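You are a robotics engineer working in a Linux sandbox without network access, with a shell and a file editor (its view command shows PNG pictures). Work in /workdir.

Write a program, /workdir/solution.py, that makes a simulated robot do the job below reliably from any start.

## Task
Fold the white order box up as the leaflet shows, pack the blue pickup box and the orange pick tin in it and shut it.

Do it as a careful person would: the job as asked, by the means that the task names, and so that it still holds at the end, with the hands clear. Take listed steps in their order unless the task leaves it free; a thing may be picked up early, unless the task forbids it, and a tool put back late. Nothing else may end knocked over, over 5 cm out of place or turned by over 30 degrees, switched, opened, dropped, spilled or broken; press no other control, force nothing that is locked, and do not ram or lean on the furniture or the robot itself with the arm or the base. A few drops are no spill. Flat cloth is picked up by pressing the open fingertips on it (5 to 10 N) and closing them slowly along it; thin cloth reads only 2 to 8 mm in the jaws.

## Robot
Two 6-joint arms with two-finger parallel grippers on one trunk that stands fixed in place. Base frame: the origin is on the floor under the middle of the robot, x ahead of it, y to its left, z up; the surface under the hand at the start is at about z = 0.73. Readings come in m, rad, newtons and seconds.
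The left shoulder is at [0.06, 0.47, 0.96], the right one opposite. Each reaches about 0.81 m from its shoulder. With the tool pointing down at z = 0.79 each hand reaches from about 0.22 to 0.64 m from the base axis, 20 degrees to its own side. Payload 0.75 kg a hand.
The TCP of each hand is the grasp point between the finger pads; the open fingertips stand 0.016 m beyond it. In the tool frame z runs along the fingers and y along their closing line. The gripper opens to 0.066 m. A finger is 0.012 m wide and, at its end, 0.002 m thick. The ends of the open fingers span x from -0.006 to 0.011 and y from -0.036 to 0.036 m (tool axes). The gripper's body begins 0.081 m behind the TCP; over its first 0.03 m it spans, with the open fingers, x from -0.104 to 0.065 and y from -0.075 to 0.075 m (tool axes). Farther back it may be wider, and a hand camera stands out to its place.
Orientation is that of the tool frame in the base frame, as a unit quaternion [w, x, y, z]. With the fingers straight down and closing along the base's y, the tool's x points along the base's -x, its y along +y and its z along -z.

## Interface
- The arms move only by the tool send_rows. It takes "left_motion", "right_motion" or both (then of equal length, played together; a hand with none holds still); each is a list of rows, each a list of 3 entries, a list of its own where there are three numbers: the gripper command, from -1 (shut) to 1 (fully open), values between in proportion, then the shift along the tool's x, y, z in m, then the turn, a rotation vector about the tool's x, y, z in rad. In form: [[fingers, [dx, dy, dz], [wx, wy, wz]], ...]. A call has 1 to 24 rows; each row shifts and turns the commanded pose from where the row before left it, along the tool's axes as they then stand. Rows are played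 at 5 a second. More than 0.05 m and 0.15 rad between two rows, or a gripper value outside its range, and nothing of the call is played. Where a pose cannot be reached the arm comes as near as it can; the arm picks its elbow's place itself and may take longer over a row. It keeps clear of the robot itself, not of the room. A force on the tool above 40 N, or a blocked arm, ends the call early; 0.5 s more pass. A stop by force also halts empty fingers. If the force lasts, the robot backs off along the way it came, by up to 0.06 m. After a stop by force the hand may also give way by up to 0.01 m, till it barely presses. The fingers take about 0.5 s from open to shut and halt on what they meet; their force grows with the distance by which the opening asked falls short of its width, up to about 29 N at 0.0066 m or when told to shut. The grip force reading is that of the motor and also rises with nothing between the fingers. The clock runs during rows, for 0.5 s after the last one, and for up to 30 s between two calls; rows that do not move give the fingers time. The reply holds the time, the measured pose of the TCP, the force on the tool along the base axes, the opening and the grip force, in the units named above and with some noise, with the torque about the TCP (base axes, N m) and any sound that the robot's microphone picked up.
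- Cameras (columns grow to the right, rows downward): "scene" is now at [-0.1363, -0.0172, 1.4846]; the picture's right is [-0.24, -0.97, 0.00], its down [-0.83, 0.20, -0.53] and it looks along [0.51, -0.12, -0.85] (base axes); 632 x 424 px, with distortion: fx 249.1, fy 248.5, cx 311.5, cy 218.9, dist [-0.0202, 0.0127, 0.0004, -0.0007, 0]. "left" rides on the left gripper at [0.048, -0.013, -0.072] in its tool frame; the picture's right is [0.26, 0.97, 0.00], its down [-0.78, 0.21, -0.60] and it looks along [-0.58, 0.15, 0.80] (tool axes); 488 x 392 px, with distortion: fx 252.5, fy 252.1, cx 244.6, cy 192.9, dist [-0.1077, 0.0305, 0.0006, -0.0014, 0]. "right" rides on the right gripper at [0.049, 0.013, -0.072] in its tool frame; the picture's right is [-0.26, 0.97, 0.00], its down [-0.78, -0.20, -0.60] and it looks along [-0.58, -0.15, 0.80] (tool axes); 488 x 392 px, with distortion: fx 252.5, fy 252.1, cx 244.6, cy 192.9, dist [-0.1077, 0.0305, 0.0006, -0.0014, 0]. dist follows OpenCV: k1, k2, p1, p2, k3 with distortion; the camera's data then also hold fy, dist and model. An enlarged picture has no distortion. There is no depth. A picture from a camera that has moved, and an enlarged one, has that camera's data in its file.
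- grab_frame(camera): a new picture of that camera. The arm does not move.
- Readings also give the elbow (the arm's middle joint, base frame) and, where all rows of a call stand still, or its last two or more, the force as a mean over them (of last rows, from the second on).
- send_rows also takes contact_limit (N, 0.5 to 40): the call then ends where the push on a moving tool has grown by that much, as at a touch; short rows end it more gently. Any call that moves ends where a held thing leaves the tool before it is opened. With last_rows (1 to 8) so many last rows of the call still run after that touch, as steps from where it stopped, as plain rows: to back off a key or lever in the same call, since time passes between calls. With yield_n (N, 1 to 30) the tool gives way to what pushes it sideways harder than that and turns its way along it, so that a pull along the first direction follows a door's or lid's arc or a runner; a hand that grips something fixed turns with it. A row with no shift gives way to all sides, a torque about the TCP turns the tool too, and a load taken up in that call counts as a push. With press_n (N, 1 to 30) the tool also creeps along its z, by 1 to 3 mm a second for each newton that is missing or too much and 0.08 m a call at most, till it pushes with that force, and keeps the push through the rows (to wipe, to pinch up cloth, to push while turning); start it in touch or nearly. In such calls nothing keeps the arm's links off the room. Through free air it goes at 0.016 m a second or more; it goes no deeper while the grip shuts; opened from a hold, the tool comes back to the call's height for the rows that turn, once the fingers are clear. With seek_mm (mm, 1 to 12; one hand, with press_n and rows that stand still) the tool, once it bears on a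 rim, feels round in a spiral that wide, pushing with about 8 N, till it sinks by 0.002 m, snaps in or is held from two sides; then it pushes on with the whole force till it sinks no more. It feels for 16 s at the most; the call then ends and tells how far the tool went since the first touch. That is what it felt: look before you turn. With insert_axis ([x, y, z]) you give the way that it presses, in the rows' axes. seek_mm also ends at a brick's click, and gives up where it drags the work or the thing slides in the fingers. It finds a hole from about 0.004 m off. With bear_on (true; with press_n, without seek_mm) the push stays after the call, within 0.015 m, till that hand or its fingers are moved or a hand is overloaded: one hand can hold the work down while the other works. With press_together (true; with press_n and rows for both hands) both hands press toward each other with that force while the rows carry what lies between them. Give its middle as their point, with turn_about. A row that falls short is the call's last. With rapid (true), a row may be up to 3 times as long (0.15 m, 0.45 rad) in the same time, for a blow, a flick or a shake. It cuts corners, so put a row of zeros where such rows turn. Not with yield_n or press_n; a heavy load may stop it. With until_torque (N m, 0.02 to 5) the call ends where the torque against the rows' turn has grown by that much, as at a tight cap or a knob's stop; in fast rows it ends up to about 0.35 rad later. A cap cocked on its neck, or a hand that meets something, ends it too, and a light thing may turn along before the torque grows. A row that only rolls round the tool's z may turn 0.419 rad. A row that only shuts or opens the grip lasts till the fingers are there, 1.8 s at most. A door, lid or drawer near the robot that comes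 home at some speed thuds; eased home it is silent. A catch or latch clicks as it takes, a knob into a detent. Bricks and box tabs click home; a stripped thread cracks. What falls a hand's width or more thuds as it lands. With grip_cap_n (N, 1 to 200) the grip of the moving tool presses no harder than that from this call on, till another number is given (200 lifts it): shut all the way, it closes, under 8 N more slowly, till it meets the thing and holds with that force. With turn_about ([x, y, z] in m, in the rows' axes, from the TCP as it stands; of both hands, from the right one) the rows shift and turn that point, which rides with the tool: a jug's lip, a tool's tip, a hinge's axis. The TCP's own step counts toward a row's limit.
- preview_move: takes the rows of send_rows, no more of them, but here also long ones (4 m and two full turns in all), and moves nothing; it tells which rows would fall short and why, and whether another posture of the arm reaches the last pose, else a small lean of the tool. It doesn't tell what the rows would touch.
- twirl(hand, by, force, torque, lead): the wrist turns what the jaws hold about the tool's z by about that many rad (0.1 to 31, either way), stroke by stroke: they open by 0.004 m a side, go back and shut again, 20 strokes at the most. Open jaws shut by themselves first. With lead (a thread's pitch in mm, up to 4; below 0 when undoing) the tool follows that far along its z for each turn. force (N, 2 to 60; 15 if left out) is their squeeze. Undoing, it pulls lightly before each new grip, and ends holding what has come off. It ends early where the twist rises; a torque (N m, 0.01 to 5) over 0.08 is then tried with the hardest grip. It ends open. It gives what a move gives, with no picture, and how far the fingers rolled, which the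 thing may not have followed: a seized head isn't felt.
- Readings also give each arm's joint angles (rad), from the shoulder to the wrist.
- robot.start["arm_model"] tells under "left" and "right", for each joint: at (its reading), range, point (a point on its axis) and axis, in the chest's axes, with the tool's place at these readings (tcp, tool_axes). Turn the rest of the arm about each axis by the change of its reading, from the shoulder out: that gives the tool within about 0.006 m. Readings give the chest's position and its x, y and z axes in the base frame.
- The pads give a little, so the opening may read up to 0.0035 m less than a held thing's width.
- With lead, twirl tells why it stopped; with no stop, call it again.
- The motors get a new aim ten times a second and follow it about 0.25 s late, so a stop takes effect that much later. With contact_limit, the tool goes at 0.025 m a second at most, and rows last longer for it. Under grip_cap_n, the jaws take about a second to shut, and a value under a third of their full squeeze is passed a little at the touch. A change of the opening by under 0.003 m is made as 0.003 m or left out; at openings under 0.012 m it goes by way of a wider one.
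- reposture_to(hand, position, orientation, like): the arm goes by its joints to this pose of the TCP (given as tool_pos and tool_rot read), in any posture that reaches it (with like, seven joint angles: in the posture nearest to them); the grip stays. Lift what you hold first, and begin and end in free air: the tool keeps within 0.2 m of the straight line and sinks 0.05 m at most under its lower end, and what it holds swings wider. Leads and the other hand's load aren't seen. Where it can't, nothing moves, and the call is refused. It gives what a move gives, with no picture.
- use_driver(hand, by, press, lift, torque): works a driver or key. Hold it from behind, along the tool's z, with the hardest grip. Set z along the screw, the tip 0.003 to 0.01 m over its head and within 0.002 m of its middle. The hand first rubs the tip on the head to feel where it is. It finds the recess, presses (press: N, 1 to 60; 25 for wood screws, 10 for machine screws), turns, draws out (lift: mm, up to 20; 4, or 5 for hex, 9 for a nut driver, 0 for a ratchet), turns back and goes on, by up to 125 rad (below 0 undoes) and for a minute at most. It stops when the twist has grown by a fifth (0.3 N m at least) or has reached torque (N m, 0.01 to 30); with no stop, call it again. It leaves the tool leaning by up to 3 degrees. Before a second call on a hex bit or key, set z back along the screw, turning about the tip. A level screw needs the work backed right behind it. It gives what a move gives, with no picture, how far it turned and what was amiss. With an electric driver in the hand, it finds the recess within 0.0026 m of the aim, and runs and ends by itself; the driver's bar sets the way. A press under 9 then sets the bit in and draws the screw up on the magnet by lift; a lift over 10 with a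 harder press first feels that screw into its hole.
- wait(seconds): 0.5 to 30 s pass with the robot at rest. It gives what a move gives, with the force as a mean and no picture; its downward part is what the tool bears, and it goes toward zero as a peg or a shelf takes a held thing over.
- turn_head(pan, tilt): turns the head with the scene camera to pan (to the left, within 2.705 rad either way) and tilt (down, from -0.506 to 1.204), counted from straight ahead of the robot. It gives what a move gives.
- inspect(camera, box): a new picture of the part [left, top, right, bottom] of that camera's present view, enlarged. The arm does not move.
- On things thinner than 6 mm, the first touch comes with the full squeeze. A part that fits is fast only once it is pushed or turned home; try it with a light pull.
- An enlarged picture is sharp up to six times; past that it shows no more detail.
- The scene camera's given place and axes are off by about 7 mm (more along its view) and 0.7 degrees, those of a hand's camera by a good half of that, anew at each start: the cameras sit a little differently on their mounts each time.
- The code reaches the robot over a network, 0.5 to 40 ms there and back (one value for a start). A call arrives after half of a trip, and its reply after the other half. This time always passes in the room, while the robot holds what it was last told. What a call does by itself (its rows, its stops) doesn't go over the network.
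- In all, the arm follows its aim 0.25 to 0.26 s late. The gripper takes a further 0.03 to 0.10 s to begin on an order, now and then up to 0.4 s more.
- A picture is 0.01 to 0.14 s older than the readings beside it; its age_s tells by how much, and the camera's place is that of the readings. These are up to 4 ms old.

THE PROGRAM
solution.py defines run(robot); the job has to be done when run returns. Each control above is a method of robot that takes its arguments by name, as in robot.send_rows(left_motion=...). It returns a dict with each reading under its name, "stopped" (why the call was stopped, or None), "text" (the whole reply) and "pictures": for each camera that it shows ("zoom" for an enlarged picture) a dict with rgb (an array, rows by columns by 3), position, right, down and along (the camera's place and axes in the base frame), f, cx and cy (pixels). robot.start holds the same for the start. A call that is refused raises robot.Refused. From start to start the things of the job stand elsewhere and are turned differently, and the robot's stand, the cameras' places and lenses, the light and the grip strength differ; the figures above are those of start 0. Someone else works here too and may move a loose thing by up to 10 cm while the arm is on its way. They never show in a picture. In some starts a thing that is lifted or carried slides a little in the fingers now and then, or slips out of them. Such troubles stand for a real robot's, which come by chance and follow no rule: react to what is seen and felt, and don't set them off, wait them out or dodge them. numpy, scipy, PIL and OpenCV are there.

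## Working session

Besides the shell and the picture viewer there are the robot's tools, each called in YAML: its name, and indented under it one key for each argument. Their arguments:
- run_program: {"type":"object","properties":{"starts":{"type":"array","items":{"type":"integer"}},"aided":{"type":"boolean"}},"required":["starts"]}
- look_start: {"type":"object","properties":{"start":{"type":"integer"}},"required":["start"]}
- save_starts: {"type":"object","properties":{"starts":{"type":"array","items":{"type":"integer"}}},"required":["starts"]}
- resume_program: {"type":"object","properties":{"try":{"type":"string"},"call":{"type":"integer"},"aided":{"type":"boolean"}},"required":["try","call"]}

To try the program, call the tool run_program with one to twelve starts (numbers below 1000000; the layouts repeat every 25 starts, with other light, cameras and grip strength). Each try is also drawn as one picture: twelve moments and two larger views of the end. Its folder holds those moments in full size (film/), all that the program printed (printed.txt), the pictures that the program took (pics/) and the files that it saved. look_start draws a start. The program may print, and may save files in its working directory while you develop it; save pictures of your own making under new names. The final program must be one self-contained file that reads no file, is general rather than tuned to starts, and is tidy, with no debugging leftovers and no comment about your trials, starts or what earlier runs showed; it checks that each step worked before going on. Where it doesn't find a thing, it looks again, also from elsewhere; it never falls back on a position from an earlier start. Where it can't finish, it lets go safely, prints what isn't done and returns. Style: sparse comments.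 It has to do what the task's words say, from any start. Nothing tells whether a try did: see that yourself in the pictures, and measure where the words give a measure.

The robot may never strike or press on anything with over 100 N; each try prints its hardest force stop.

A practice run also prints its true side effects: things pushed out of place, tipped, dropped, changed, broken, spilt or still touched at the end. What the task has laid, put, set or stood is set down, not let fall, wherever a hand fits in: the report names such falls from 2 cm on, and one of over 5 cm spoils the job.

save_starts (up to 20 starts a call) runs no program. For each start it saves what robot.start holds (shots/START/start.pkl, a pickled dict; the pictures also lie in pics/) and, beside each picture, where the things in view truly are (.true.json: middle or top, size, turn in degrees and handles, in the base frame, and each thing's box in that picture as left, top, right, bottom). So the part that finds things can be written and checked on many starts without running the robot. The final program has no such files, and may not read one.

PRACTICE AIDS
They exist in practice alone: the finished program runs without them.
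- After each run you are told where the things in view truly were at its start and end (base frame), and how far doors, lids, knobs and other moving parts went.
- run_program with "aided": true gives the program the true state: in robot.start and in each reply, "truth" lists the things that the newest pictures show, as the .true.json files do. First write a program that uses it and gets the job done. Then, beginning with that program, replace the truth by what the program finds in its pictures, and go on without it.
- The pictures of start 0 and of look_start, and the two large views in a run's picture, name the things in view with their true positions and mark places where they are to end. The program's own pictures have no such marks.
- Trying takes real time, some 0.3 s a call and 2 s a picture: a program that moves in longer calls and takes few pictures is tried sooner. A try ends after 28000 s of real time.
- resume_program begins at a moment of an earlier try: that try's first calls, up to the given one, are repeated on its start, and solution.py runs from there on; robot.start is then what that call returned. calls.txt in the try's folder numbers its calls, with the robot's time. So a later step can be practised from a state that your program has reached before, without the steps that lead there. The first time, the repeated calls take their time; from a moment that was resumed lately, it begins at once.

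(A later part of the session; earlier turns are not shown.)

```bash
cd /workdir && cat src/c_see.py src/d_eyes.py
```

```text
class View:
    """A picture without distortion, its camera, and the pixels where the robot hides the view."""

    def __init__(self, picture):
        self.K = np.array([[picture['f'], 0, picture['cx']], [0, picture.get('fy', picture['f']), picture['cy']], [0, 0, 1]])
        self.p = np.array(picture['position'], float)
        self.R = Rot.from_matrix(np.column_stack([picture[k] for k in ('right', 'down', 'along')])).as_matrix()
        rgb = np.ascontiguousarray(picture['rgb'])
        self.rgb = rgb if picture.get('dist') is None else cv2.undistort(rgb, self.K, np.array(picture['dist']))
        self.log = np.log(cv2.GaussianBlur(self.rgb.astype(np.float32), (0, 0), 0.7) + 8)
        self.size = self.rgb.shape[:2]
        self.hidden = np.zeros(self.size, np.uint8)

    def seen_from(self, p, R):
        view = copy.copy(self)
        view.p, view.R = p, R
        return view

    def nudged(self, by):
        return self.seen_from(self.p + by[:3], rotv(by[3:]) @ self.R)

    def project(self, P):
        d = (P - self.p) @ self.R
        return d[..., :2] / np.maximum(d[..., 2:], 0.01) * self.K[[0, 1], [0, 1]] + self.K[:2, 2], d[..., 2]

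    def cover(self, mask, points):
        xy = np.clip(self.project(points)[0], -4000, 4000)
        return cv2.fillConvexPoly(mask, cv2.convexHull(np.int32(xy * 8)), 1, shift=3)


def sample(image, xy, how=cv2.INTER_LINEAR, outside=0):
    xy = xy.astype(np.float32)
    return cv2.remap(image, xy[..., 0], xy[..., 1], how, borderValue=outside)


def draw(view, box):
    """Which panel each pixel shows and how near, the side of each panel that the camera sees, and the panels' axes."""
    R, t = folded = fold(box.angles)
    axes = box.B @ R
    facing = np.sign(np.einsum('ij,ij->i', view.p - box.c - t @ box.B.T * MM, axes[:, :, 2]))
    label, near = np.full(view.size, -1, np.int16), np.zeros(view.size, np.float32)
    for i, name in enumerate(NAMES):
        P = box.place(np.full(len(PANELS[name][3]), i), [(u, v, HALF * facing[i]) for u, v in PANELS[name][3]], folded)
        depth, ahead = (P - view.p) @ view.R[:, 2] - 0.02, []
        for a, b, da, db in zip(P, np.roll(P, -1, 0), depth, np.roll(depth, -1)):
            ahead += [a] * int(da > 0) + [a + (b - a) * da / (da - db) for _ in range(int(da * db < 0))]
        if len(ahead) < 3:
            continue
        xy = view.project(np.array(ahead))[0]
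        (left, top), (right, bottom) = np.clip([xy.min(0) - 1, xy.max(0) + 2], 0, view.size[::-1]).astype(int)
        if right > left and bottom > top:
            part = np.s_[top:bottom, left:right]
            inside = cv2.fillPoly(np.zeros(label[part].shape, np.uint8), [np.int32((xy - [left, top]) * 8)], 1, shift=3)
            plane = axes[i, :, 2] @ view.R @ np.linalg.inv(view.K) / (axes[i, :, 2] @ (P[0] - view.p) + 1e-9)
            nearness = np.minimum(plane[0] * np.arange(left, right) + (plane[1] * np.arange(top, bottom) + plane[2])[:, None], 1 / max(depth.min(), 0.001))
            front = (inside > 0) & (nearness > near[part])
            label[part][front], near[part][front] = i, nearness[front]
    return label, near, facing, axes


class Edges:
    """The box's edges that a view should show: free ones against the table, steps in shade, and the dark bands of cut edges."""

    def __init__(self, view, box):
        self.label, near, facing, axes = draw(view, box)
        folded, normals = fold(box.angles), axes[:, :, 2] * facing[:, None]
        sight = view.p - box.place(OWNER, POINTS, folded)
        band = np.einsum('ni,nij,nj->n', sight, axes[OWNER], np.cross(ALONG, Z)) / np.linalg.norm(sight, axis=1)
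        band = CUT & (band > 0.6) & (view.p[2] - sight[:, 2] > TABLE + 0.012)
        points = POINTS + HALF * (facing[OWNER] * ~band)[:, None] * Z
        xy, depth = view.project(box.place(OWNER, points, folded))
        along = view.project(box.place(OWNER, points + ALONG, folded))[0] - xy
        length = np.linalg.norm(along, axis=1) + 1e-9
        out = along[:, ::-1] * [1, -1] * -(facing[OWNER] / length)[:, None]
        pixel = depth / view.K[0, 0] / MM
        gap = np.maximum(2.5, 2.0 / pixel)

        def at(image, way, outside=0):
            return sample(image, (xy + out * (gap * way)[:, None])[:, None], cv2.INTER_NEAREST, outside)[:, 0]
        inner, outer, farther = (at(self.label, way, -2) for way in (-1, 1, 2.2))
        behind = 1 / np.maximum(at(near, 1), 1e-3) - depth
        bent = np.einsum('ij,ij->i', normals[OWNER], normals[outer]) < 0.8
        free = (outer == -1) & (farther == -1) & ~band
        keep = np.where(band, at(near, 0) * (depth - 0.008) < 1,
                        (inner == OWNER) & (free | (outer >= 0) & (behind > -0.004) & (bent | (behind > 0.012))))
        keep &= (depth > 0.03) & (length * pixel > 0.3) & (at(self.label, -2, -2) > -2) & (at(view.hidden, 0) == 0)
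        self.view, self.owner, self.points, self.xy, self.out = view, OWNER[keep], points[keep], xy[keep], out[keep]
        self.free, self.band, self.pixel = free[keep], band[keep], pixel[keep]

    def contrast(self, steps):
        """How strong an edge there is so many pixels outside each point."""
        if not len(self.xy):
            return np.zeros((0, len(steps)))
        line, along = self.xy[:, None] + self.out[:, None] * steps[:, None], self.out[:, ::-1] * [1, -1]

        def tone(way):
            return sum(sample(self.view.log, line + (self.out * np.reshape(way, (-1, 1)) + along * b)[:, None]) for b in (-1.5, 0, 1.5)) / 3
        rise = tone(1) - tone(-1)
        strength = np.where(self.free[:, None], rise[..., 1] - 2 * rise[..., 0], np.abs(rise[..., 0]))
        if self.band.any():
            a, b, c = (tone(way * (1.2 + 1.8 / self.pixel))[..., 2] for way in (-1, 0, 1))
            strength = np.where(self.band[:, None], 0.4 * (np.minimum(a, c) + (a + c) / 2) - 0.8 * b, strength)
        return strength

    def search(self, reach):
        """Move each point to the likeliest edge within reach (pixels)."""
        steps = np.arange(-reach - 1, reach + 1.01, 0.5)
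        strength = self.contrast(steps)
        a, b, c = strength[:, :-2], strength[:, 1:-1], strength[:, 2:]
        merit = np.where((b >= a) & (b > c), np.tanh(b / 0.35) * np.exp(-0.5 * (steps[1:-1] / reach) ** 2), 0)
        k, rows = merit.argmax(1), np.arange(len(merit))
        a, b, c = a[rows, k], b[rows, k], c[rows, k]
        self.off = steps[k + 1] + np.clip(0.25 * (a - c) / np.minimum(a - 2 * b + c, -1e-6), -0.5, 0.5)
        self.found = self.xy + self.out * self.off[:, None]
        self.weight = np.clip((b - 0.05) / 0.2, 0, 1) * (merit[rows, k] > 0) * np.where(self.free | self.band, 1, 0.5)
        return self

    def miss(self, box, view, folded):
        return ((view.project(box.place(self.owner, self.points, folded))[0] - self.found) * self.out).sum(1)

    def share(self):
        return float(((self.weight > 0.2) & (np.abs(self.off) < 1.5)).sum() / max(len(self.off), 30))

    def support(self):
        """For each point, from -1 to 1, whether the picture has an edge there."""
        strength = self.contrast(np.arange(-2, 2.1)).max(1, initial=0)
        return np.where(self.free | self.band, np.tanh((strength - 0.14) / 0.1), 0.5 * np.tanh((strength - 0.07) / 0.07))


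def fit(model, sigma, reaches):
    """Least squares on the edges. model(x) gives a box and its views; x is expected within sigma of zero."""
    def miss(x):
        box, views = model(x * sigma)
        folded = fold(box.angles)
        return np.concatenate([e.miss(box, view, folded) for e, view in zip(edges, views)])
    x, one = np.zeros(len(sigma)), np.eye(len(sigma))
    for reach in reaches:
        box, views = model(x * sigma)
        edges = [Edges(view, box).search(reach) for view in views]
        r, step = miss(x), 0 * x
        J = np.column_stack([(miss(x + d * 1e-3) - r) / 1e-3 for d in one])
        for _ in range(6):
            w = np.concatenate([e.weight for e in edges]) / (1 + ((r + J @ step) / (0.3 * reach)) ** 2) / reach ** 2
            step = -np.linalg.solve(J.T @ (J * w[:, None]) + one, J.T @ (w * r) + x)
        x = x + step
    return x * sigma, edges


def find_fingers(view):
    """How far a hand camera truly sits from its given place; the view is in the tool's frame and shows the open fingers."""
    down, lines = np.linspace(2, 26, 13)[:, None], []
    for s in (1, -1):
        for start, way, steps, off in (((0, 33, 0), X, np.linspace(-3.5, 3.5, 6)[:, None], Z), ((-4.82, 33, 0), (-0.351, 0.094, -1), down, -X),
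                                       ((4.82, 35.84, 0), (0.213, 0.395, -1), down, (1, 0.5, 0.6))):
            lines += [np.array([start + t * way, way, off]) * [1, s, 1] * MM for t in steps]
    P, along, off = np.transpose(lines, (1, 0, 2))
    xy = view.project(P)[0]
    out = (view.project(P + along)[0] - xy)[:, ::-1] * [1, -1]
    out *= np.sign(((view.project(P + off)[0] - xy) * out).sum(1, keepdims=True)) / np.linalg.norm(out, axis=1, keepdims=True)
    grey, best = cv2.GaussianBlur(view.rgb.astype(np.float32).mean(2), (0, 0), 0.7), np.zeros(3)
    for step, count, apart, image in ((1, 12, 2.5, np.log(grey + 8)), (0.25, 8, 1, grey / 300)):
        grid = best + np.array(list(itertools.product(np.arange(-count, count + 1), repeat=3))) * step * MM
        xy = view.project(P - grid[:, None])[0]
        best = grid[np.tanh(sample(image, xy + apart * out) - sample(image, xy - apart * out)).sum(1).argmax()]
    return best


CELL = 0.004
PLAN = np.stack(np.meshgrid(np.arange(-0.1, 1.2, CELL), np.arange(-0.75, 0.95, CELL), TABLE, indexing='ij'), -1)[:, :, 0]
CUBE = np.array(list(itertools.product((-1, 1), repeat=3)))
# Hand poses over the blank for calibration: place (mm), lean along u and v, roll (degrees).
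SURVEY = {'left': [(-100, 270, 130, -10, -30, -20), (60, 130, 70, 0, 30, -170), (-80, 100, 130, 40, -40, 100),
                   (-160, 160, 110, 40, 15, -60), (-10, -190, 90, 10, -35, 40), (-60, -120, 50, -15, -25, 10)],
          'right': [(-60, -140, 70, 40, -35, 160), (-40, -190, 60, -5, 15, 80), (-70, -190, 80, 20, 40, 80),
                    (-110, -90, 50, -25, 40, 10), (-150, 60, 140, 20, 35, -50), (-160, -90, 90, 30, -10, 70)]}


def corners(box):
    return [box.place(np.full(len(panel[3]), i), np.pad(panel[3], ((0, 0), (0, 1)))) for i, panel in enumerate(PANELS.values())]


def warmth(view):
    """For each pixel: 1 where it is warmer and lighter than the table, -1 where it is like it, 0 where hidden."""
    tone = view.log[..., 0] - 0.88 * view.log[..., 1]
    xy = view.project(PLAN[95:190:2, 110:340:2])[0]
    table = sample(tone, xy)[sample(view.hidden, xy, cv2.INTER_NEAREST, 1) == 0]
    return np.tanh((tone - np.percentile(table, 15) - 0.1) / 0.04) * (view.hidden == 0)


def locate(view, box, turns, reach):
    """Where the box's shadow on the table, as the camera casts it, best matches what isn't table."""
    seen = sample(warmth(view), view.project(PLAN)[0]).astype(np.float32)
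    best, home = (-np.inf,), np.round((box.c - PLAN[0, 0])[:2] / CELL).astype(int)
    count = int(reach / CELL)
    seen = cv2.getRectSubPix(seen, (2 * (count + 130) + 1,) * 2, (int(home[1]), int(home[0])))
    for turn in turns:
        shadow = np.zeros((261, 261), np.uint8)
        for P in corners(Box(box.c, box.yaw + turn * DEG, box.angles)):
            P = view.p + (P - view.p) * (view.p[2] - TABLE) / (view.p[2] - P[:, 2:])
            cv2.fillPoly(shadow, [np.int32(((P - PLAN[tuple(home)])[:, 1::-1] / CELL + 130) * 8)], 1, shift=3)
        pattern = 2.0 * shadow - cv2.dilate(shadow, np.ones((11, 11))) - 0.75 * cv2.erode(shadow, np.ones((11, 11)))
        _, score, _, at = cv2.minMaxLoc(cv2.matchTemplate(seen, np.float32(pattern / np.abs(pattern).sum()), cv2.TM_CCORR))
        best = max(best, (score, turn, at))
    score, turn, at = best
    return Box(box.c[:2] + (np.array(at[::-1]) - count) * CELL, box.yaw + turn * DEG, box.angles), score


def moved(box, by, names=()):
    return Box(box.c[:2] + by[:2], box.yaw + by[2], {**box.angles, **{name: box.angles[name] + a for name, a in zip(names, by[3:])}})


def track(view, box, changes, fixed=(), far=False):
    """Fit the box to a view, from where it was; the creases in changes should have moved to those angles, but may not have."""
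    bare, old, box = np.minimum(warmth(view), 0), box.angles, box.but(changes)
    expected, loose = box.angles, [name for name in NAMES[1:] if name not in fixed]

    def merit(box):
        edges = Edges(view, box)
        return edges.support().sum() + bare[edges.label >= 0].sum() * np.median(np.r_[edges.pixel, 1]) ** 2 / 40

    def refine(box, reaches):
        x, (edges,) = fit(lambda x: (moved(box, x, loose), [view]), np.array([0.01, 0.01, 0.05] + [5 if name in changes else 2 for name in loose]), reaches)
        return moved(box, x, loose), edges
    found = locate(view, box, np.arange(-48, 49, 3) if far else np.arange(-12, 13, 2), 0.2 if far else 0.045)[0]
    box = max((refine(start, (10, 7, 4))[0] for start in (found, box)), key=merit)
    box = max((box.but({name: old[name] + (angle - old[name]) * t for name, angle in changes.items()}) for t in np.linspace(1, 0, 9)), key=merit)
    for _ in range(2):
        edges, before = Edges(view, box), box
        support = edges.support()
        for name in loose:
            if name in changes or support[edges.owner == NAMES.index(name)].sum() < -3:
                step = 3 if name in ('back wall', 'lid') else 6
                angles = [a for a in box.angles[name] + step * np.arange(-60, 60) if -6 < a < max(112, expected[name] + 8)]
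                box = max((box.but({name: a}) for a in angles), key=lambda b: merit(b) - min(abs(b.angles[name] - expected[name]), 40) / 8)
        box, edges = refine(box, (5, 3, 2))
        if all(abs(box.angles[name] - before.angles[name]) < 5 for name in NAMES):
            break
    return box, edges


class Eyes(Motion):
    def __init__(self, robot):
        super().__init__(robot)
        self.scene, self.fix = View(robot.start['pictures']['scene']), np.zeros(6)
        self.hand_views, self.fixed = {}, ()
        for arm in self.arms:
            view = View(robot.start['pictures'][arm.name])
            self.hand_views[arm] = view.seen_from(arm.R.T @ (view.p - arm.tip), arm.R.T @ view.R)

    def mask(self, view):
        view.cover(view.hidden, np.array([(x, y, 0.835) for x in (-0.3, 0.197) for y in (-0.7, 0.7)]))
        for arm in self.arms:
            joints = arm.chain(arm.q)[3]
            fingers = [np.array([(x, s * (arm.opening / 2 + y), z) for xs, ys, z in (((-0.009, 0.009), (-0.004, 0.007), 0.004), ((-0.028, 0.028), (-0.002, 0.034), -0.06), ((-0.028, 0.028), (-0.002, 0.034), -0.1))
                                 for x in xs for y in ys]) for s in (1, -1)]
            parts = [np.vstack([joints[i] + CUBE * r, joints[k] + CUBE * r]) for i, k, r in ((1, 2, 0.05), (2, 4, 0.033))]
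            for part in parts + [arm.tip + points @ arm.R.T for points in (*fingers, HULL[:16] * 1.08, np.vstack([HULL[:8], HULL[16:]]) * 1.08)]:
                view.cover(view.hidden, part)
        return view

    def zoom(self, points, margin=0.06):
        """An enlarged view of the scene round these points."""
        xy = self.scene.project((points[:, None] + CUBE * margin * [1, 1, 0]).reshape(-1, 3))[0]
        size = np.array(self.scene.size[::-1])
        half = np.array([3, 2]) * int(np.clip(np.ceil((np.ptp(xy, axis=0) / [6, 4]).max()), 18, size[0] // 6))
        middle = np.clip((xy.min(0) + xy.max(0)) // 2, half, size - half).astype(int)
        reply = self.robot.inspect(camera='scene', box=np.r_[middle - half, middle + half].tolist())
        return self.mask(View(reply['pictures']['zoom']).nudged(self.fix))

    def look(self, changes=None):
        """Bring the model of the box up to date."""
        for far in (False, True):
            self.view = self.zoom(np.vstack(corners(self.box) + corners(self.box.but(changes or {}))), 0.18 if far else 0.05)
            box, edges = track(self.view, self.box, changes or {}, self.fixed, far)
            if edges.share() > 0.5:
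                self.box = box
                return box
        raise Failed('the order box was lost from sight')

    def find_blank(self):
        view = self.zoom(np.array([[0.15, -0.3, TABLE], [0.7, 0.6, TABLE]]))
        box = locate(view, Box((0.42, 0.1), 0), range(-180, 180, 4), 0.3)[0]
        x, (edges,) = fit(lambda x: (moved(box, x), [view]), np.array([0.02, 0.02, 0.1]), (10, 6, 4, 3))
        if edges.share() < 0.4:
            raise Failed('the flat order box was not found')
        return moved(box, x)

    def calibrate(self, box):
        """Find the joints' offsets and the cameras' true places from pictures of the flat blank."""
        shots, scenes = [], [self.zoom(np.vstack(corners(box)))]
        for arm in self.arms:
            views, hand = [], self.hand_views[arm]
            for u, v, z, a, b, roll in SURVEY[arm.name]:
                self.travel(arm, Pose(box.at(u, v, z), box.B @ frame([np.tan(a * DEG), np.tan(b * DEG), -1], [-sin(roll), cos(roll), 0])))
                views.append(View(self.robot.grab_frame(camera=arm.name)['pictures'][arm.name]))
            self.park(arm)
            hand.rgb = np.max([view.rgb for view in views], 0)
            grey = hand.rgb.mean(2)
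            hand.hidden = cv2.dilate(np.uint8(grey < 0.5 * np.percentile(grey, 70)), np.ones((15, 15)))
            true = hand.seen_from(hand.p + find_fingers(hand), hand.R)
            for view in views:
                R, view.hidden = view.R @ hand.R.T, hand.hidden
                shots.append((arm, arm.ik(view.p - R @ hand.p, R)[0], view, true))
        scenes.append(self.zoom(np.vstack(corners(box))))

        def model(x):
            views = []
            for arm, q, view, hand in shots:
                own = x[9:18] if arm is self.left else x[18:]
                p, R = arm.chain(q + own[:6])[:2]
                R = R @ rotv(own[6:])
                views.append(view.seen_from(p + R @ hand.p, R @ hand.R))
            return moved(box, x), views + [scene.nudged(x[3:9]) for scene in scenes]
        sigma = np.array([0.02, 0.02, 0.04] + [0.007, 0.007, 0.007, 0.012, 0.012, 0.012] + [0.02, 0.01, 0.01, 0.04, 0.03, 0.04, 0.003, 0.003, 0.003] * 2)
        x, edges = fit(model, sigma, (40, 28, 20, 14, 10, 7, 5, 4, 3))
        self.keep('cal', (shots, scenes, box))  #D
        self.say('cal', round(min(e.share() for e in edges), 1))  #D
        if np.median([e.share() for e in edges]) < 0.4 or min(e.share() for e in edges[-2:]) < 0.5:
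            raise Failed('the cameras could not be calibrated on the blank')
        self.fix = self.fix + x[3:9]
        self.left.correct(x[9:15])
        self.right.correct(x[18:24])
        return moved(box, x)
```

```bash
cd /workdir && cat src/e_tray.py
```

```text
SIDE = {-1: 'left', 1: 'right'}
END = {-1: 'front', 1: 'back'}


def moment(angle, rest):
    """What a crease of 190 mm takes to hold at this angle (N mm)."""
    return 230 * np.clip((angle - rest) / (rest * 2 / 3 + 13.5), 0, 1)


class Crease:
    """A crease that lies on the table, and a hand set to it that leans toward its shoulder."""

    def __init__(self, box, name, arm, along, lean):
        _, (u, v), out, _ = PANELS[name]
        self.name, self.lean, self.width = name, lean, 50.3
        self.n = box.B @ np.array([*out, 0.0])
        self.a = np.cross(Z, self.n)
        self.flip = np.sign(self.a @ (arm.shoulder - box.at(u, v)))
        self.a *= self.flip
        self.o = box.at(u, v) + self.a * along * MM

    def tip(self, out, z, w, push=(0, 0), tilt=12, lean=None):
        """The outer fingertip so far outside the crease and above the table; a tilt raises the inner one."""
        lean = self.lean if lean is None else lean
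        across = cos(tilt) * self.n - sin(tilt) * Z
        back = cos(lean) * (cos(tilt) * Z + sin(tilt) * self.n) + sin(lean) * self.a
        p = self.o + (self.n * out + Z * (z + 5 * sin(lean))) * MM - across * w / 2
        return Pose(p, frame(-back, self.flip * across), w, push[0] * self.n + push[1] * Z, self.flip * Y * w / 2)

    def bend(self, angle, depth, w, rest, squeeze=0.0):
        """The finger holds the flap at this angle, its tip so far past the flap's edge."""
        along, normal = np.array([cos(angle), sin(angle)]), np.array([-sin(angle), cos(angle)])
        slope = min(17, 90 - angle)
        tip = self.width * along - HALF * normal + [0, HALF] - depth * np.array([sin(slope), cos(slope)])
        push = moment(angle, rest) / (self.width - depth * (slope < 17)) * normal - squeeze * along
        return self.tip(tip[0], max(tip[1], 0), w, push)

    def anchor(self, arm):
        """Take the crease's place from where the fingertip has met the work."""
        self.o = self.o + arm.tip + arm.R @ arm.aim.at - arm.aim.p - arm.aim.R @ arm.aim.at

    def felt(self, arm):  #D
        d = (arm.tip + arm.R @ (self.flip * Y) * arm.opening / 2 - self.o) / MM  #D
        return np.round([d @ self.n, d[2] - 5 * sin(self.lean)]).astype(int).tolist()  #D


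class Tray(Eyes):
    """Steps 2 to 5 of the leaflet."""

    def shift(self, goal, spots):
        """Slide the box to the goal under two fingers."""
        ways = {}
        for arm, choice in zip(self.arms, spots):
            tracks = [[arm.finger(b.at(u, v, 3)) for b in self.box.stages(goal, 4)] for u, v in choice]
            ways[arm] = max(tracks, key=lambda way: min(arm.room(way), 0.3))
        self.move({arm: arm.route(way[0].up(0.015), TABLE + 0.1) for arm, way in ways.items()}, free=True)
        self.move({arm: [way[0], way[0].but(F=-10 * Z)] + [p.but(F=3 * unit(way[-1].p - way[-2].p) - 10 * Z) for p in way[1:] + way[-1:] * 2]
                   + [way[-1].but(F=-6 * Z), way[-1], way[-1].up(0.015)] for arm, way in ways.items()}, step=0.012)
        self.move({arm: [way[-1].up(0.08)] for arm, way in ways.items()})
        self.box = Box(goal.c, goal.yaw, self.box.angles)

    def hold(self, arm, p, press=17, lean=22, out=None):
        """The pose in which shut fingers press on a point."""
        pose = arm.finger(p, lean, out).but(F=-press * Z)
        return max((pose.but(R=pose.R @ rotv(Z * roll * DEG)) for roll in (0, 30, -30, 60, -60)), key=lambda pose: min(arm.room([pose]), 0.9))

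    def against(self, arm, way, other, hold):
        """Move one hand while the other holds the work against its push."""
        self.move({arm: way, other: [hold.but(F=hold.F - 0.6 * p.F * [1, 1, 0]) for p in way]})

    def engage(self, arm, c, w, other, hold, push):
        """Pin the blank with one hand; slide a fingertip of the other along the table to the flap's edge."""
        rest = self.box.angles[c.name]
        edge, away = c.width * (cos(rest) - 0.3 * sin(rest)), c.width + 10
        self.move({arm: arm.route(c.tip(away, 30, w), TABLE + 0.09), other: other.route(hold.up(0.03), TABLE + 0.09)}, free=True)
        self.move({arm: [c.tip(away, 12, w)], other: [hold.up(0.012)]}, free=True, step=0.008)
        self.move({arm: [c.tip(away, 0, w), c.tip(away, 0, w, (0, -5))], other: [hold.up(0), hold]}, step=0.005)
        self.against(arm, [c.tip(edge + 5, 0, w, (-3, -4)), c.tip(edge, 0, w, (-6, -4)), c.tip(edge, 0, w, (-push, -4))], other, hold)
        self.say('engaged', round(edge), c.felt(arm))  #D
        c.anchor(arm)
        return edge

    def hands(self, s):
        """The hand that folds this side, and the one that holds."""
        return (self.left, self.right) if s > 0 else (self.right, self.left)

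    def pry(self, s):
        """Break in the crease of one side: that side is pinned, and the blank is lifted by its other edge."""
        arm, other = self.hands(-s)
        c, hold, w = Crease(self.box, SIDE[-s] + ' side', arm, 0, 22), self.hold(other, self.box.at(120 * s, 0, 3)), 0.05
        push = 10 if self.box.angles[c.name] < 4 else 6
        span = 183 + self.engage(arm, c, w, other, hold, push)
        need = 270 / span

        def lift(t):
            return c.tip(span * cos(t) - 183, span * sin(t), w, (-push * cos(t) - need * sin(t), need * cos(t) - push * sin(t)))
        self.against(arm, [lift(t) for t in (1.5, 4, 7, 11, 16, 21, 26, 31, 36, 37)], other, hold)
        self.say('pried', SIDE[s] + ' side')  #D
        self.against(arm, [lift(t) for t in (30, 22, 14, 8, 4)] + [c.tip(c.width, 15, w), c.tip(c.width + 15, 15, w)], other, hold)
        self.move({arm: [arm.aim.up(0.06)], other: [hold.up(0), hold.up(0.08)]})

    def sweep(self, s, top=142):
        """Fold a side in, far enough over for it to spring back upright."""
        arm, other = self.hands(s)
        c, w, rest = Crease(self.box, SIDE[s] + ' side', arm, 20, 30), 0.036, self.box.angles[SIDE[s] + ' side']
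        hold = self.hold(other, self.box.at(-40 * s, 60 * other.side, 3), 17, 28, -other.side * self.box.B @ Y)
        if rest < 16:
            self.engage(arm, c, w, other, hold, 7)
        else:
            outside = c.tip(c.width * cos(rest) + 12, max(c.width * sin(rest) - 15, 3), w)
            self.move({arm: arm.route(outside.up(0.04), TABLE + 0.09), other: other.route(hold.up(0.012), TABLE + 0.09)}, free=True)
            self.move({arm: [outside], other: [hold.up(0), hold]}, step=0.012)
        squeeze = 8 * (rest < 45)
        for pair in np.reshape(np.r_[rest + 6, rest + 14, np.linspace(rest + 24, top, 11), top], (-1, 2)):
            self.against(arm, [c.bend(t, min(15, c.width * sin(rest) + 0.3 * (t - rest)), w, rest, squeeze * cos(min(1.2 * t, 90))) for t in pair], other, hold)
            arm.lean_in()
        self.say('swept', c.name)  #D
        arm.bias = np.zeros(6)
        self.against(arm, [c.bend(t, 15, w, 75) for t in np.linspace(top - 10, 68, 5)] + [c.tip(26, 70, w)], other, hold)
        self.move({arm: [arm.aim.up(0.02)], other: [hold.up(0), hold.up(0.09)]})

    def round_ear(self, s, e, lean, top=162):
        """One finger takes an ear round by its free end, then the jaws pinch it toward its side."""
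        def pose(angle, push=1.3):
            late = np.clip(angle / 90, 0, 1)
            r = (56 - 0.33 * lean) * (1 - late) + 38 * late
            w = min(60, 2 * r * sin(angle) - 8) if angle > 90 else np.clip(1.2 * angle, 0, 60)
            p = self.box.at(s * (99.5 - r * sin(angle) + w / 2), -1.8 + e * (93.2 + r * cos(angle)), 27)
            R = frame([0, -e * sin(lean), -cos(lean)], X * e)
            return Pose(p, self.box.B @ R, w * MM, self.box.B @ [-s * cos(angle), -e * sin(angle), 0] * push * (angle < 140))
        return ([pose(-36, 0)] + [pose(t) for t in (-10, 5, 20, 35, 50, 50, 65, 80, 95, 110, 125, 140, 152, top, top, top, top)]
                + [pose(t, 0) for t in (140, 115, 90, 65)])

    def ears(self, e, sides):
        """Fold in the ears of these sides at the back (e = 1) or the front."""
        arm, other = self.hands(e)
        hold = self.hold(other, self.box.at(8, -75 if e > 0 else 62, 3), 15, 32, self.box.B @ Y * e)
        for s in sides:
            way = max((self.round_ear(s, e, lean) for lean in (30, 20, 10, 38, 45)), key=lambda way: min(arm.room(way), 0.3))
            if s == sides[0]:
                self.move({arm: arm.route(way[0].up(0.045), TABLE + 0.09), other: other.route(hold.up(0.012), TABLE + 0.09)}, free=True)
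                self.move({arm: way[:1], other: [hold.up(0), hold]}, step=0.015)
            else:
                self.go(arm, *arm.route(way[0], TABLE + 0.085))
            self.go(arm, *way[:-4])
            self.say('round', f'{SIDE[s]} {END[e]} ear')  #D
            self.go(arm, *way[-4:], way[-1].up(0.06))
        self.go(other, hold.up(0), hold.up(0.09))

    def astride(self, s, v):
        """Shut jaws at the foot of a side wall, leaning so that they hold it upright."""
        return Pose(self.box.at(s * 92.5, v, 9), self.box.B @ frame([s * sin(9), -sin(30), -cos(30)], X), 0.0)

    def wide(self, take, s, w):
        """The same, with the jaws so far open round the leaning wall."""
        return take.but(p=take.p + w * (self.box.B @ X * s * 0.4 * cos(self.box.angles[SIDE[s] + ' side']) + Z / 8), w=w)

    def pinch(self, arm, take, s):
        self.go(arm, *[self.wide(take, s, w) for w in (0.056, 0.056, 0.04, 0.02, 0, 0, 0, 0, 0, 0, 0)], grip_cap_n=14, step=0.02)
        if not 0.001 < arm.opening < 0.006:
            raise Failed('a side wall was not gripped')

    def unpinch(self, arm, take):
        self.go(arm, take, *[take.but(w=w).up(h) for w, h in ((0, 0), (0.012, 0.001), (0.014, 0.002), (0.02, 0.012), (0.034, 0.025))],
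                take.but(w=0.04).up(0.08), step=0.02)

    def tip_tray(self):
        """Break in the front crease: the front wall is pinned and the tray is tipped by its near side, pinched upright."""
        box, arm, other = self.box, self.left, self.right
        hold = self.hold(other, box.at(0, -120, 3), 17, 34, box.B @ Y)
        take, hinge = self.astride(-1, 28), box.at(0, -98.3, HALF)

        def tipped(angle):
            Q = rotv(box.B @ X * angle * DEG)
            return Pose(hinge + Q @ (take.p - hinge), Q @ take.R, 0.0, Q @ Z * 2.2 * (angle > 0))
        self.move({arm: arm.route(self.wide(take, -1, 0.056).up(0.06), TABLE + 0.09), other: other.route(hold.up(0.012), TABLE + 0.09)}, free=True)
        self.go(other, hold.up(0), hold)
        self.pinch(arm, take, -1)
        self.go(arm, *[tipped(t) for t in np.linspace(5, 40, 8)], tipped(40))
        self.say('tipped', 'left side', 'front wall')  #D
        self.go(arm, *[tipped(t).but(F=0 * Z) for t in (34, 27, 20, 15)])
        self.go(other, hold.up(0), hold.up(0.07), other.finger(box.at(0, -300, 150), 30))
        self.go(arm, *[tipped(t).but(F=0 * Z) for t in (10, 5, 0, 0)], take.up(-0.003).but(F=-15 * Z))
        if self.look({'left side': 90, 'front wall': 14}).angles['front wall'] < 6:
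            raise Failed('the front crease was not broken in')

    def roll(self):
        """Stand the front wall up and roll its inner wall over the ears, till its tabs click into the floor."""
        box, arm, other = self.box, self.right, self.left
        c, far = Crease(box, 'front wall', arm, 25, 20), self.astride(1, 15)
        names = 'front wall', 'wall top', 'inner wall'  #D

        def lead(out, z, tilt, w, push=(0, 0)):
            """The leading fingertip at this place; the other trails it."""
            pose = c.tip(out + w * cos(tilt), z - w * sin(tilt), w * MM, push, tilt, 22 * (1 - tilt / 45))
            return pose.but(at=-pose.at)

        def under(angle, r):
            return lead(r * cos(angle), r * sin(angle) + HALF, 45, 0, (-2.8 * sin(angle), 2.8 * cos(angle)))

        def over(angle, r, tilt, w):
            return lead(-3 - 4 * min(angle / 135, 1) - r * sin(angle) + 2 * cos(angle), 53 + r * cos(angle) + 2 * sin(angle), tilt, w,
                        (-7 * max(cos(angle), 0), -7 * sin(angle)))

        def vice(w, tilt):
            return lead(0, 0, tilt, w).but(p=lead(-max(w, 10) / 2 + 2, 3, 0, 0).p)
        rest, hold = box.angles['front wall'], other.aim
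        end, low = 106 * cos(rest), max(104 * sin(rest) - 11, 7)
        self.travel(arm, lead(end + 13, low + 9, 45, 0), TABLE + 0.09)
        self.against(arm, [lead(end + out, low, 45, 0) for out in (13, 2, -9)], other, hold)
        self.against(arm, [under(t, r) for t, r in ((rest + 4, 93), (rest + 12, 89), *[(t, 84) for t in np.linspace(rest + 24, 90, 5)])], other, hold)
        self.against(arm, [over(10, 33, 45, 20), over(25, 34, 45, 42), over(40, 35, 45, 56), over(55, 35, 42, 58), over(76, 35, 33, 56)], other, hold)
        self.say('over', *names)  #D
        self.unpinch(other, hold.up(0.003))
        self.travel(other, self.wide(far, 1, 0.056).up(0.063))
        self.pinch(other, far, 1)
        self.go(other, far.up(-0.003).but(F=-8 * Z))
        self.go(arm, over(85, 35, 28, 52), over(92, 35, 24, 49), over(105, 35, 17, 46), over(120, 36, 9, 42))
        self.go(arm, over(135, 40, 0, 40), over(146, 47, -4, 36), over(152, 53, -5, 33), *[lead(-29, 3, -5, 33)] * 2, grip_cap_n=200)
        self.say('down', *names, 'left front ear', 'right front ear')  #D
        self.clicks = 0
        self.go(arm, *[vice(w, tilt) for w, tilt in ((26, -5), (20, -3), (14, -1), (7, 1), (0, 3), (0, 5), (0, 5))])
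        for _ in range(4):
            if arm.opening > 0.0105:
                self.go(arm, *[vice(0, tilt) for tilt in (0, -5, -5, 0, 6, 6)])
        self.say('vice', *names)  #D
        self.unpinch(other, far)
        self.go(arm, *[vice(0, 0)] * 3, grip_cap_n=10)
        for attempt, inward in enumerate((5, 3, 7, 1, 5)):
            if self.clicks:
                break
            top = box.at(70, (arm.tip - box.c) @ box.B @ Y / MM + inward, 52)
            press = other.finger(top, 35, box.B @ [-sin(12), -cos(12), 0]).but(F=-(18 + 3 * attempt) * Z)
            self.travel(other, press.up(0.018), TABLE + (0.07 if attempt else 0.085))
            self.go(other, press.up(0), press, press, step=0.007)
            self.say('press', self.clicks, 'wall top', np.round(box.B.T @ (other.tip - arm.tip) / MM).tolist())  #D
            if not self.clicks:
                self.release(arm, vice(0, 0), 0.014)
                self.go(arm, *[vice(0, 0)] * 6, grip_cap_n=10)
            self.go(other, press.up(0), press.up(0.018))
        self.go(other, other.aim.but(p=box.at(50, 10, 105)))
        self.release(arm, vice(0, 0), 0.026)
        self.go(arm, arm.aim.up(0.07))
```

```bash
cd /workdir && cat src/f_lid.py src/g_job.py
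```

```text
class Lid(Tray):
    """Steps 6 to 8 of the leaflet."""

    def on_flap(self, box, flap, w=0.0, r=12):
        """Jaws on the faces of the lid's flap, leaning toward the left arm."""
        way = np.array([0, cos(flap), sin(flap)])
        p, L = box.lid(*([0, 183.2, 0] + r * way))
        return Pose(p, L @ frame(sin(25) * X - cos(25) * way, np.cross(way, X)), w)

    def on_front(self, box, tilt=0, w=0.0):
        """Jaws on the faces of the front wall, with the tray tipped on that wall's foot."""
        Q, foot = rotv(box.B @ X * tilt * DEG), box.at(0, -100)
        return Pose(foot + Q @ (box.at(-40, -95, 24) - foot), Q @ frame(box.B @ [sin(25), 0, -cos(25)], box.B @ Y), w)

    def look_lid(self, *more):
        return self.look({name: self.box.angles[name] for name in ('back wall', 'lid', *more)})

    def carry(self, box, goal, flap, r):
        """Swing the box round by its flap."""
        arm = self.left
        self.go(arm, *[self.on_flap(b, flap, r=r) for b in box.stages(goal, 16)], free=True)
        self.box = Box(goal.c, goal.yaw, box.angles).but({'lid flap': flap})
        off = (goal.c - self.look_lid().c) @ goal.B @ X * goal.B @ X
        self.go(arm, *[arm.aim.but(p=arm.aim.p + off)] * 2)
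        self.box = moved(self.box, off)

    def raise_lid(self, goal):
        """Stand the back wall and the lid up, and turn the box to the goal by the flap."""
        box, arm, other = self.box, self.left, self.right
        names = 'back wall', 'lid', 'lid flap'  #D

        def at(back, lid, flap=0, r=12):
            return self.on_flap(box.bent(back, lid), flap, r=r)
        take, hold = at(10, 0).but(p=box.at(0, 327, 84), w=JAWS), self.on_front(box)
        self.move({arm: arm.route(take.back(0.06), TABLE + 0.09), other: other.route(hold.but(w=0.045).up(0.05), TABLE + 0.085)}, free=True)
        self.go(other, hold.but(w=0.045), free=True, step=0.015)
        self.go(other, *[hold.but(w=w) for w in (0.03, 0.015, 0, 0)], grip_cap_n=200)
        self.go(other, *[self.on_front(box, t) for t in (3, 6, 10, 14, 14)])
        take = take.but(p=take.p + (other.tip - other.aim.p) @ box.B @ Y * box.B @ Y)
        self.go(arm, take, *[take.but(w=w) for w in (0.04, 0.02, 0, 0)], step=0.02)
        self.say('gripped', *names)  #D
        self.move({arm: [take.but(w=0).toward(at(13, 7), t) for t in (0.25, 0.5, 0.75, 1, 1)], other: [self.on_front(box, t) for t in (10, 6, 3, 0, -2)]})
        box = Box(box.at(0, (other.tip - other.aim.p) @ box.B @ Y / MM), box.yaw, box.angles)
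        self.go(arm, *[at(t, 7 + (t - 13) / 7, 0, 12 + t / 4.5) for t in range(20, 93, 8)], at(92, 25, 0, 32))
        self.say('A', *names)  #D
        self.go(arm, *[at(92 - 50 * t, 25 + 65 * t, -20 * t, 32 - 10 * t) for t in np.linspace(0.15, 1, 7)], free=True)
        self.say('B', *names)  #D
        self.go(arm, at(44, 68, 0, 20), at(44, 53, 0, 20), free=True)
        self.go(other, hold)
        self.release(other, hold, 0.03)
        self.go(other, *[pose.but(w=0.03) for pose in (hold.up(0.04), other.finger(box.at(0, -200, 80), 26), other.finger(np.array([0.33, -0.3, 0.87])))])
        self.carry(box.bent(44, 53), goal, 0, 20)

    def on_wing(self, box, s, angle, w=0.0):
        """Jaws on the faces of a wing, from its upper end."""
        way = np.array([s * cos(angle), 0, sin(angle)])
        p, L = box.lid(*([87.3 * s, 140, 0] + 17 * way))
        return Pose(p, L @ frame(-cos(62) * way - sin(62) * Y, np.cross(way, Y)), w)

    def round_wing(self, box, s, u, n, w, tilt, push=0):
        """Jaws across the lid's edge, with the finger behind the lid so far out from the wing's crease and off the lid."""
        across, way = np.array([s * sin(tilt), 0, cos(tilt)]), np.array([s * cos(tilt), 0, -sin(tilt)])
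        p, L = box.lid(*([(87.3 + u) * s, 110, n] + across * w / 2))
        return Pose(p, L @ frame(-cos(20) * way - sin(20) * Y, s * across), w * MM, -s * push * L @ X)

    def both(self, way, **options):
        self.move({arm: way(-arm.side) for arm in self.arms}, **options)

    def roll_wings(self):
        """Roll the wings in by their faces."""
        left, right = self.arms
        box = self.look_lid()
        names = 'back wall', 'lid', 'left lid wing', 'right lid wing'  #D
        self.go(right, *right.route(self.on_wing(box, 1, 0, JAWS).back(0.05).up(0.02), TABLE + 0.2))
        for arm in (right, left):
            wide = self.on_wing(box, -arm.side, 0, JAWS)
            if arm is left:
                self.release(left, left.aim, 0.04)
                self.go(left, left.aim.back(0.052), wide.back(0.1))
            self.go(arm, wide.back(0.045), free=True)
            self.go(arm, wide, *[wide.but(w=w) for w in (0.04, 0.02, 0, 0)], step=0.02)
        self.say('taken', *names)  #D
        for a, b in itertools.pairwise(((0, 0), (60, 60), (142, 45), (70, 70), (60, 142), (68, 68))):
            self.both(lambda s: [self.on_wing(box, s, t) for t in np.linspace(a[s > 0], b[s > 0], 10)])
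        self.say('rolled', *names)  #D
        box = box.bent(box.angles['back wall'] - 3, box.angles['lid'] - 6)
        self.both(lambda s: [self.on_wing(box, s, 68, w).back(d) for w, d in ((0, 0), (0.02, 0), (0.03, 0), (0.03, 0), (0.03, 0.045))])
        self.box = box.but({'left lid wing': 68, 'right lid wing': 68})

    def pinch_wings(self, goal):
        """Pinch the wings flat on the lid, so that they spring back square."""
        box = self.look_lid('left lid wing', 'right lid wing')
        names = 'back wall', 'lid', 'left lid wing', 'right lid wing'  #D

        def at(*more):
            return self.round_wing(box, *more)
        self.both(lambda s: [at(s, 35, -28, 66, 25).up(0.07), at(s, 15, -28, 66, 25)], free=True)
        self.both(lambda s: [at(s, -10, n, w, 25) for n, w in ((-28, 66), (-10, 54), (5, 44), (12, 40))], step=0.015)
        self.both(lambda s: [at(s, u, 12, w, t, 6) for u, w, t in ((-12, 36, 17), (-14, 33, 8), (-18, 30, 0), (-23, 26, 0))])
        self.both(lambda s: [at(s, -25, 12, w, 0, f) for w, f in ((20, 5), (12, 4), (0, 2), (0, 0), (0, 0), (0, 0))])
        self.say('pinched', *names)  #D
        box = goal.bent(42, 56)
        self.both(lambda s: [at(s, -22, -2, 0, 0)] * 2, step=0.015)
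        self.box = Box(goal.c, goal.yaw, self.box.angles).bent(42, 56).but({'left lid wing': 98, 'right lid wing': 172})
        return lambda s: [at(s, u, n, w, 0) for u, n, w in ((-22, -3, 20), (-20, -3, 34), (-10, -3, 36), (5, -7, 40), (40, -12, 45))]

    def fold_flap(self, leave, goal):
        """Fold the flap in while the other hand holds the lid, and turn the box to the goal by it."""
        left, right = self.arms
        self.go(left, *leave(-1))
        box = self.look_lid('left lid wing')
        wide = self.on_flap(box, 0, JAWS)
        self.go(left, left.aim.up(0.1), *left.route(wide.back(0.05), wide.back(0.05).p[2])[1:], free=True)
        self.go(left, wide, *[wide.but(w=w) for w in (0.04, 0.02, 0, 0)], step=0.02)
        self.go(left, *[self.on_flap(box, t) for t in np.linspace(10, 115, 10)])
        self.say('folded', 'back wall', 'lid', 'lid flap')  #D
        self.go(left, *[self.on_flap(box, t) for t in np.linspace(105, 55, 5)])
        self.go(right, *leave(1), right.finger(np.array([0.33, -0.3, 0.9])))
        self.box = box.but({'right lid wing': 98, 'lid flap': 55})
        box = self.look_lid('right lid wing').bent(38, 46)
        self.go(left, self.on_flap(box, 58))
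        self.carry(box, goal, 58, 12)
        self.release(left, left.aim, 0.04)
        out = left.aim.back(0.04)
        self.go(left, out, out.but(p=out.p + goal.B @ [-0.13, 0, 0]), left.finger(np.array([0.3, 0.36, 0.95])))

    def shut(self):
        """One hand brings the lid down and backs the box; the other tucks the flap in."""
        box, left, right = self.box, self.left, self.right
        stop = right.finger(box.at(0, -104, 28), 50, box.B @ Y)
        names = 'back wall', 'lid', 'left lid wing', 'right lid wing', 'lid flap'  #D

        def behind(v, push=0):
            across = box.B @ [0, -sin(48), cos(48)]
            return Pose(box.at(0, v, 32) + across * JAWS / 2, frame(box.B @ [0, -cos(48), -sin(48)], -across), JAWS, -push * box.B @ Y, Y * JAWS / 2)

        def tuck(gape, s, tilt, push=0, press=0):
            """One fingertip on the lid, so far from its crease; the other hangs over the flap."""
            p, L = box.bent(88, 92 - gape).lid(0, s, -HALF)
            across = L @ [0, cos(tilt), sin(tilt)]
            return Pose(p + across * JAWS / 2, frame(L @ [0, -sin(tilt), cos(tilt)], across), JAWS, -push * L @ Y - press * Z)
        self.move({left: left.route(behind(260), TABLE + 0.09), right: right.route(stop.back(0.015), TABLE + 0.09)}, free=True)
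        self.go(right, stop, step=0.008)
        self.against(left, [behind(v, 0 if v > 190 else 4) for v in (220, 195, 180, 165, 150, 135, 120, 110, 102, 97, 97)], right, stop)
        self.say('lowered', *names)  #D
        over = tuck(32, 155, 32)
        self.go(right, stop.back(0.05), tuck(32, 240, 38).up(0.02), tuck(32, 200, 34).up(0.04), over.up(0.04), over.up(0.018), free=True)
        self.go(right, over, tuck(22, 155, 22), step=0.012)
        for way in ([(21, 140, 20, 1), (20, 132, 18, 4), (19, 124, 17, 7)], [(18, 118, 16, 8), (17, 117, 16, 8)],
                    [(gape, 117, 16, 8, 2) for gape in (14, 12, 10)],
                    [(10, 121, 16, 3, 2), (10, 127, 16, 0, 2), (10, 134, 16, -1.5, 2), (10, 140, 16, -1.5, 2)], [(9, 140, 8, -1, 2), (7, 140, 0, 0, 3)]):
            self.move({right: [tuck(*step) for step in way], left: [behind(97 + 4 * (step[3] < 1), max(step[3], 0)) for step in way]})
            self.say('tuck', way[-1][0], *names)  #D
        self.go(left, behind(150).up(0.06))
        self.go(right, tuck(3, 140, -4, 0, 4), tuck(0, 140, -7, 0, 6), *[tuck(0, 140, -7, 0, 16)] * 2)
        self.go(right, tuck(0, 140, -7), tuck(0, 140, -7).up(0.08))


# name: size (m), where it goes in the tray (mm)
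GOODS = {'blue pickup box': ((0.1, 0.052, 0.021), (-28, -15)), 'orange pick tin': ((0.059, 0.041, 0.017), (38, -20))}
ROLLED = {'front wall': 89.5, 'wall top': 81, 'inner wall': 98, 'left side': 88.6, 'right side': 88.6,
          'left front ear': 89.6, 'right front ear': 89.6}
BLANK_SPOTS = [(0, 230), (30, 170), (40, 120)], [(0, -170), (-40, -170), (0, -125)]


class Job(Lid):
    def pack(self, name, centre, yaw):
        arm, box, grips = self.right, self.box, []
        size, (u, v) = GOODS[name]
        for lean, flip, again in itertools.product((0, 10, -10, 20, -20, 30, -30), (0, 180), (90, 270)):
            hand = frame([sin(lean), 0, -cos(lean)], Y)
            take = Pose(centre + Z * (0.006 - size[2] / 2), rotv(Z * (yaw + flip * DEG)) @ hand)
            put = Pose(box.at(u, v, 9), box.B @ rotv(Z * again * DEG) @ hand, 0.0)
            way = [take.up(0.11).toward(put.up(0.11), t) for t in np.linspace(0, 1, 8)]
            swing = np.linalg.norm(logr(take.R.T @ put.R))
            grips.append((min(arm.room([take, *way, put]), 0.4) - 0.002 * abs(lean) - 0.03 * swing, take, put))
        _, take, put = max(grips, key=lambda grip: grip[0])
        self.travel(arm, take.up(0.05), TABLE + 0.1)
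        self.go(arm, take, free=True, step=0.015)
        self.go(arm, *[take.but(w=0)] * 8, grip_cap_n=12)
        self.say('held', arm.squeeze)  #D
        self.go(arm, take.but(w=0).up(0.08), put.up(0.085), put.up(0.02), free=True)
        self.go(arm, put.up(-0.002), put.up(-0.002), step=0.006)
        self.release(arm, put, size[1] + 0.012)
        self.go(arm, arm.aim.up(0.09))

    def clear(self):
        """Let go of everything and lift the hands."""
        for arm in self.arms:
            arm.bias = np.zeros(6)
        here = {arm: Pose(arm.tip, arm.R, min(JAWS, arm.opening + 0.016)) for arm in self.arms}
        self.move({arm: [pose] * 4 for arm, pose in here.items()}, grip_cap_n=200)
        self.move({arm: [pose.back(0.03).up(0.01), pose.back(0.04).up(0.06)] for arm, pose in here.items() if pose.p[2] < 1.0})

    def attempt(self, step, *more):
        try:
            step(*more)
        except Failed as trouble:
            print('starting over:', str(trouble)[:160])
            self.trace(trouble)  #D
            self.clear()
        self.park()

    def bring(self, goal, spots):
        for _ in range(4):
            off = np.abs(np.r_[(self.box.c - goal.c)[:2], self.box.yaw - goal.yaw])
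            if (off < [0.009, 0.015, 3.5 * DEG]).all():
                return
            self.attempt(self.shift, goal, spots)
            self.look()
        raise Failed('the box could not be slid into reach')

    def until(self, names, least, expected, step, *more, place=None):
        """Do a step till its creases are seen to stand at the least angle."""
        for _ in range(4):
            if place:
                self.bring(*place)
            self.attempt(step, *more)
            if min(self.look(dict.fromkeys(names, expected)).angles[name] for name in names) >= least:
                return
        raise Failed('not folded: ' + ', '.join(names))

    def work(self):
        self.park()
        self.box = self.find_blank()
        place = Box((0.435, 0.12), 12 * DEG), BLANK_SPOTS
        self.bring(*place)
        self.box = self.calibrate(self.box)
        for s in (1, -1):
            self.until([SIDE[s] + ' side'], 4.5, 8, self.pry, s, place=place)
        for s in (1, -1):
            self.until([SIDE[s] + ' side'], 66, 70, self.sweep, s, place=place)
        place = Box((0.392, 0.11), -3 * DEG), ([(0, 200)], [(0, -175)])
        for e in (1, -1):
            self.until([f'{SIDE[s]} {END[e]} ear' for s in (1, -1)], 78, 88, self.ears, e, (1, -1), place=place)
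        self.bring(*place)
        self.tip_tray()
        self.roll()
        self.park()
        if not self.clicks:
            self.look(ROLLED)
            raise Failed('the tabs of the front wall did not click in')
        self.box, self.fixed = self.box.but(ROLLED), tuple(ROLLED)
        self.look({'left back ear': 88, 'right back ear': 88})
        face = Box((0.33, 0.01), -90 * DEG)
        self.raise_lid(face)
        self.roll_wings()
        self.fold_flap(self.pinch_wings(face), Box((0.365, 0.045), -5 * DEG))
        self.park()
        self.look_lid('left lid wing', 'right lid wing', 'lid flap')
        for name in GOODS:
            self.pack(name, *self.find(name))
            self.park()
            self.look()
        self.shut()
        self.park()
        self.look({'back wall': 88, 'lid': 93, 'lid flap': 86})


def run(robot):
    job = Job(robot)
    try:
        job.work()
    except Failed as trouble:
        print('Not done:', str(trouble)[:200])
        job.trace(trouble)  #D
        job.clear()
    job.save()  #D
```

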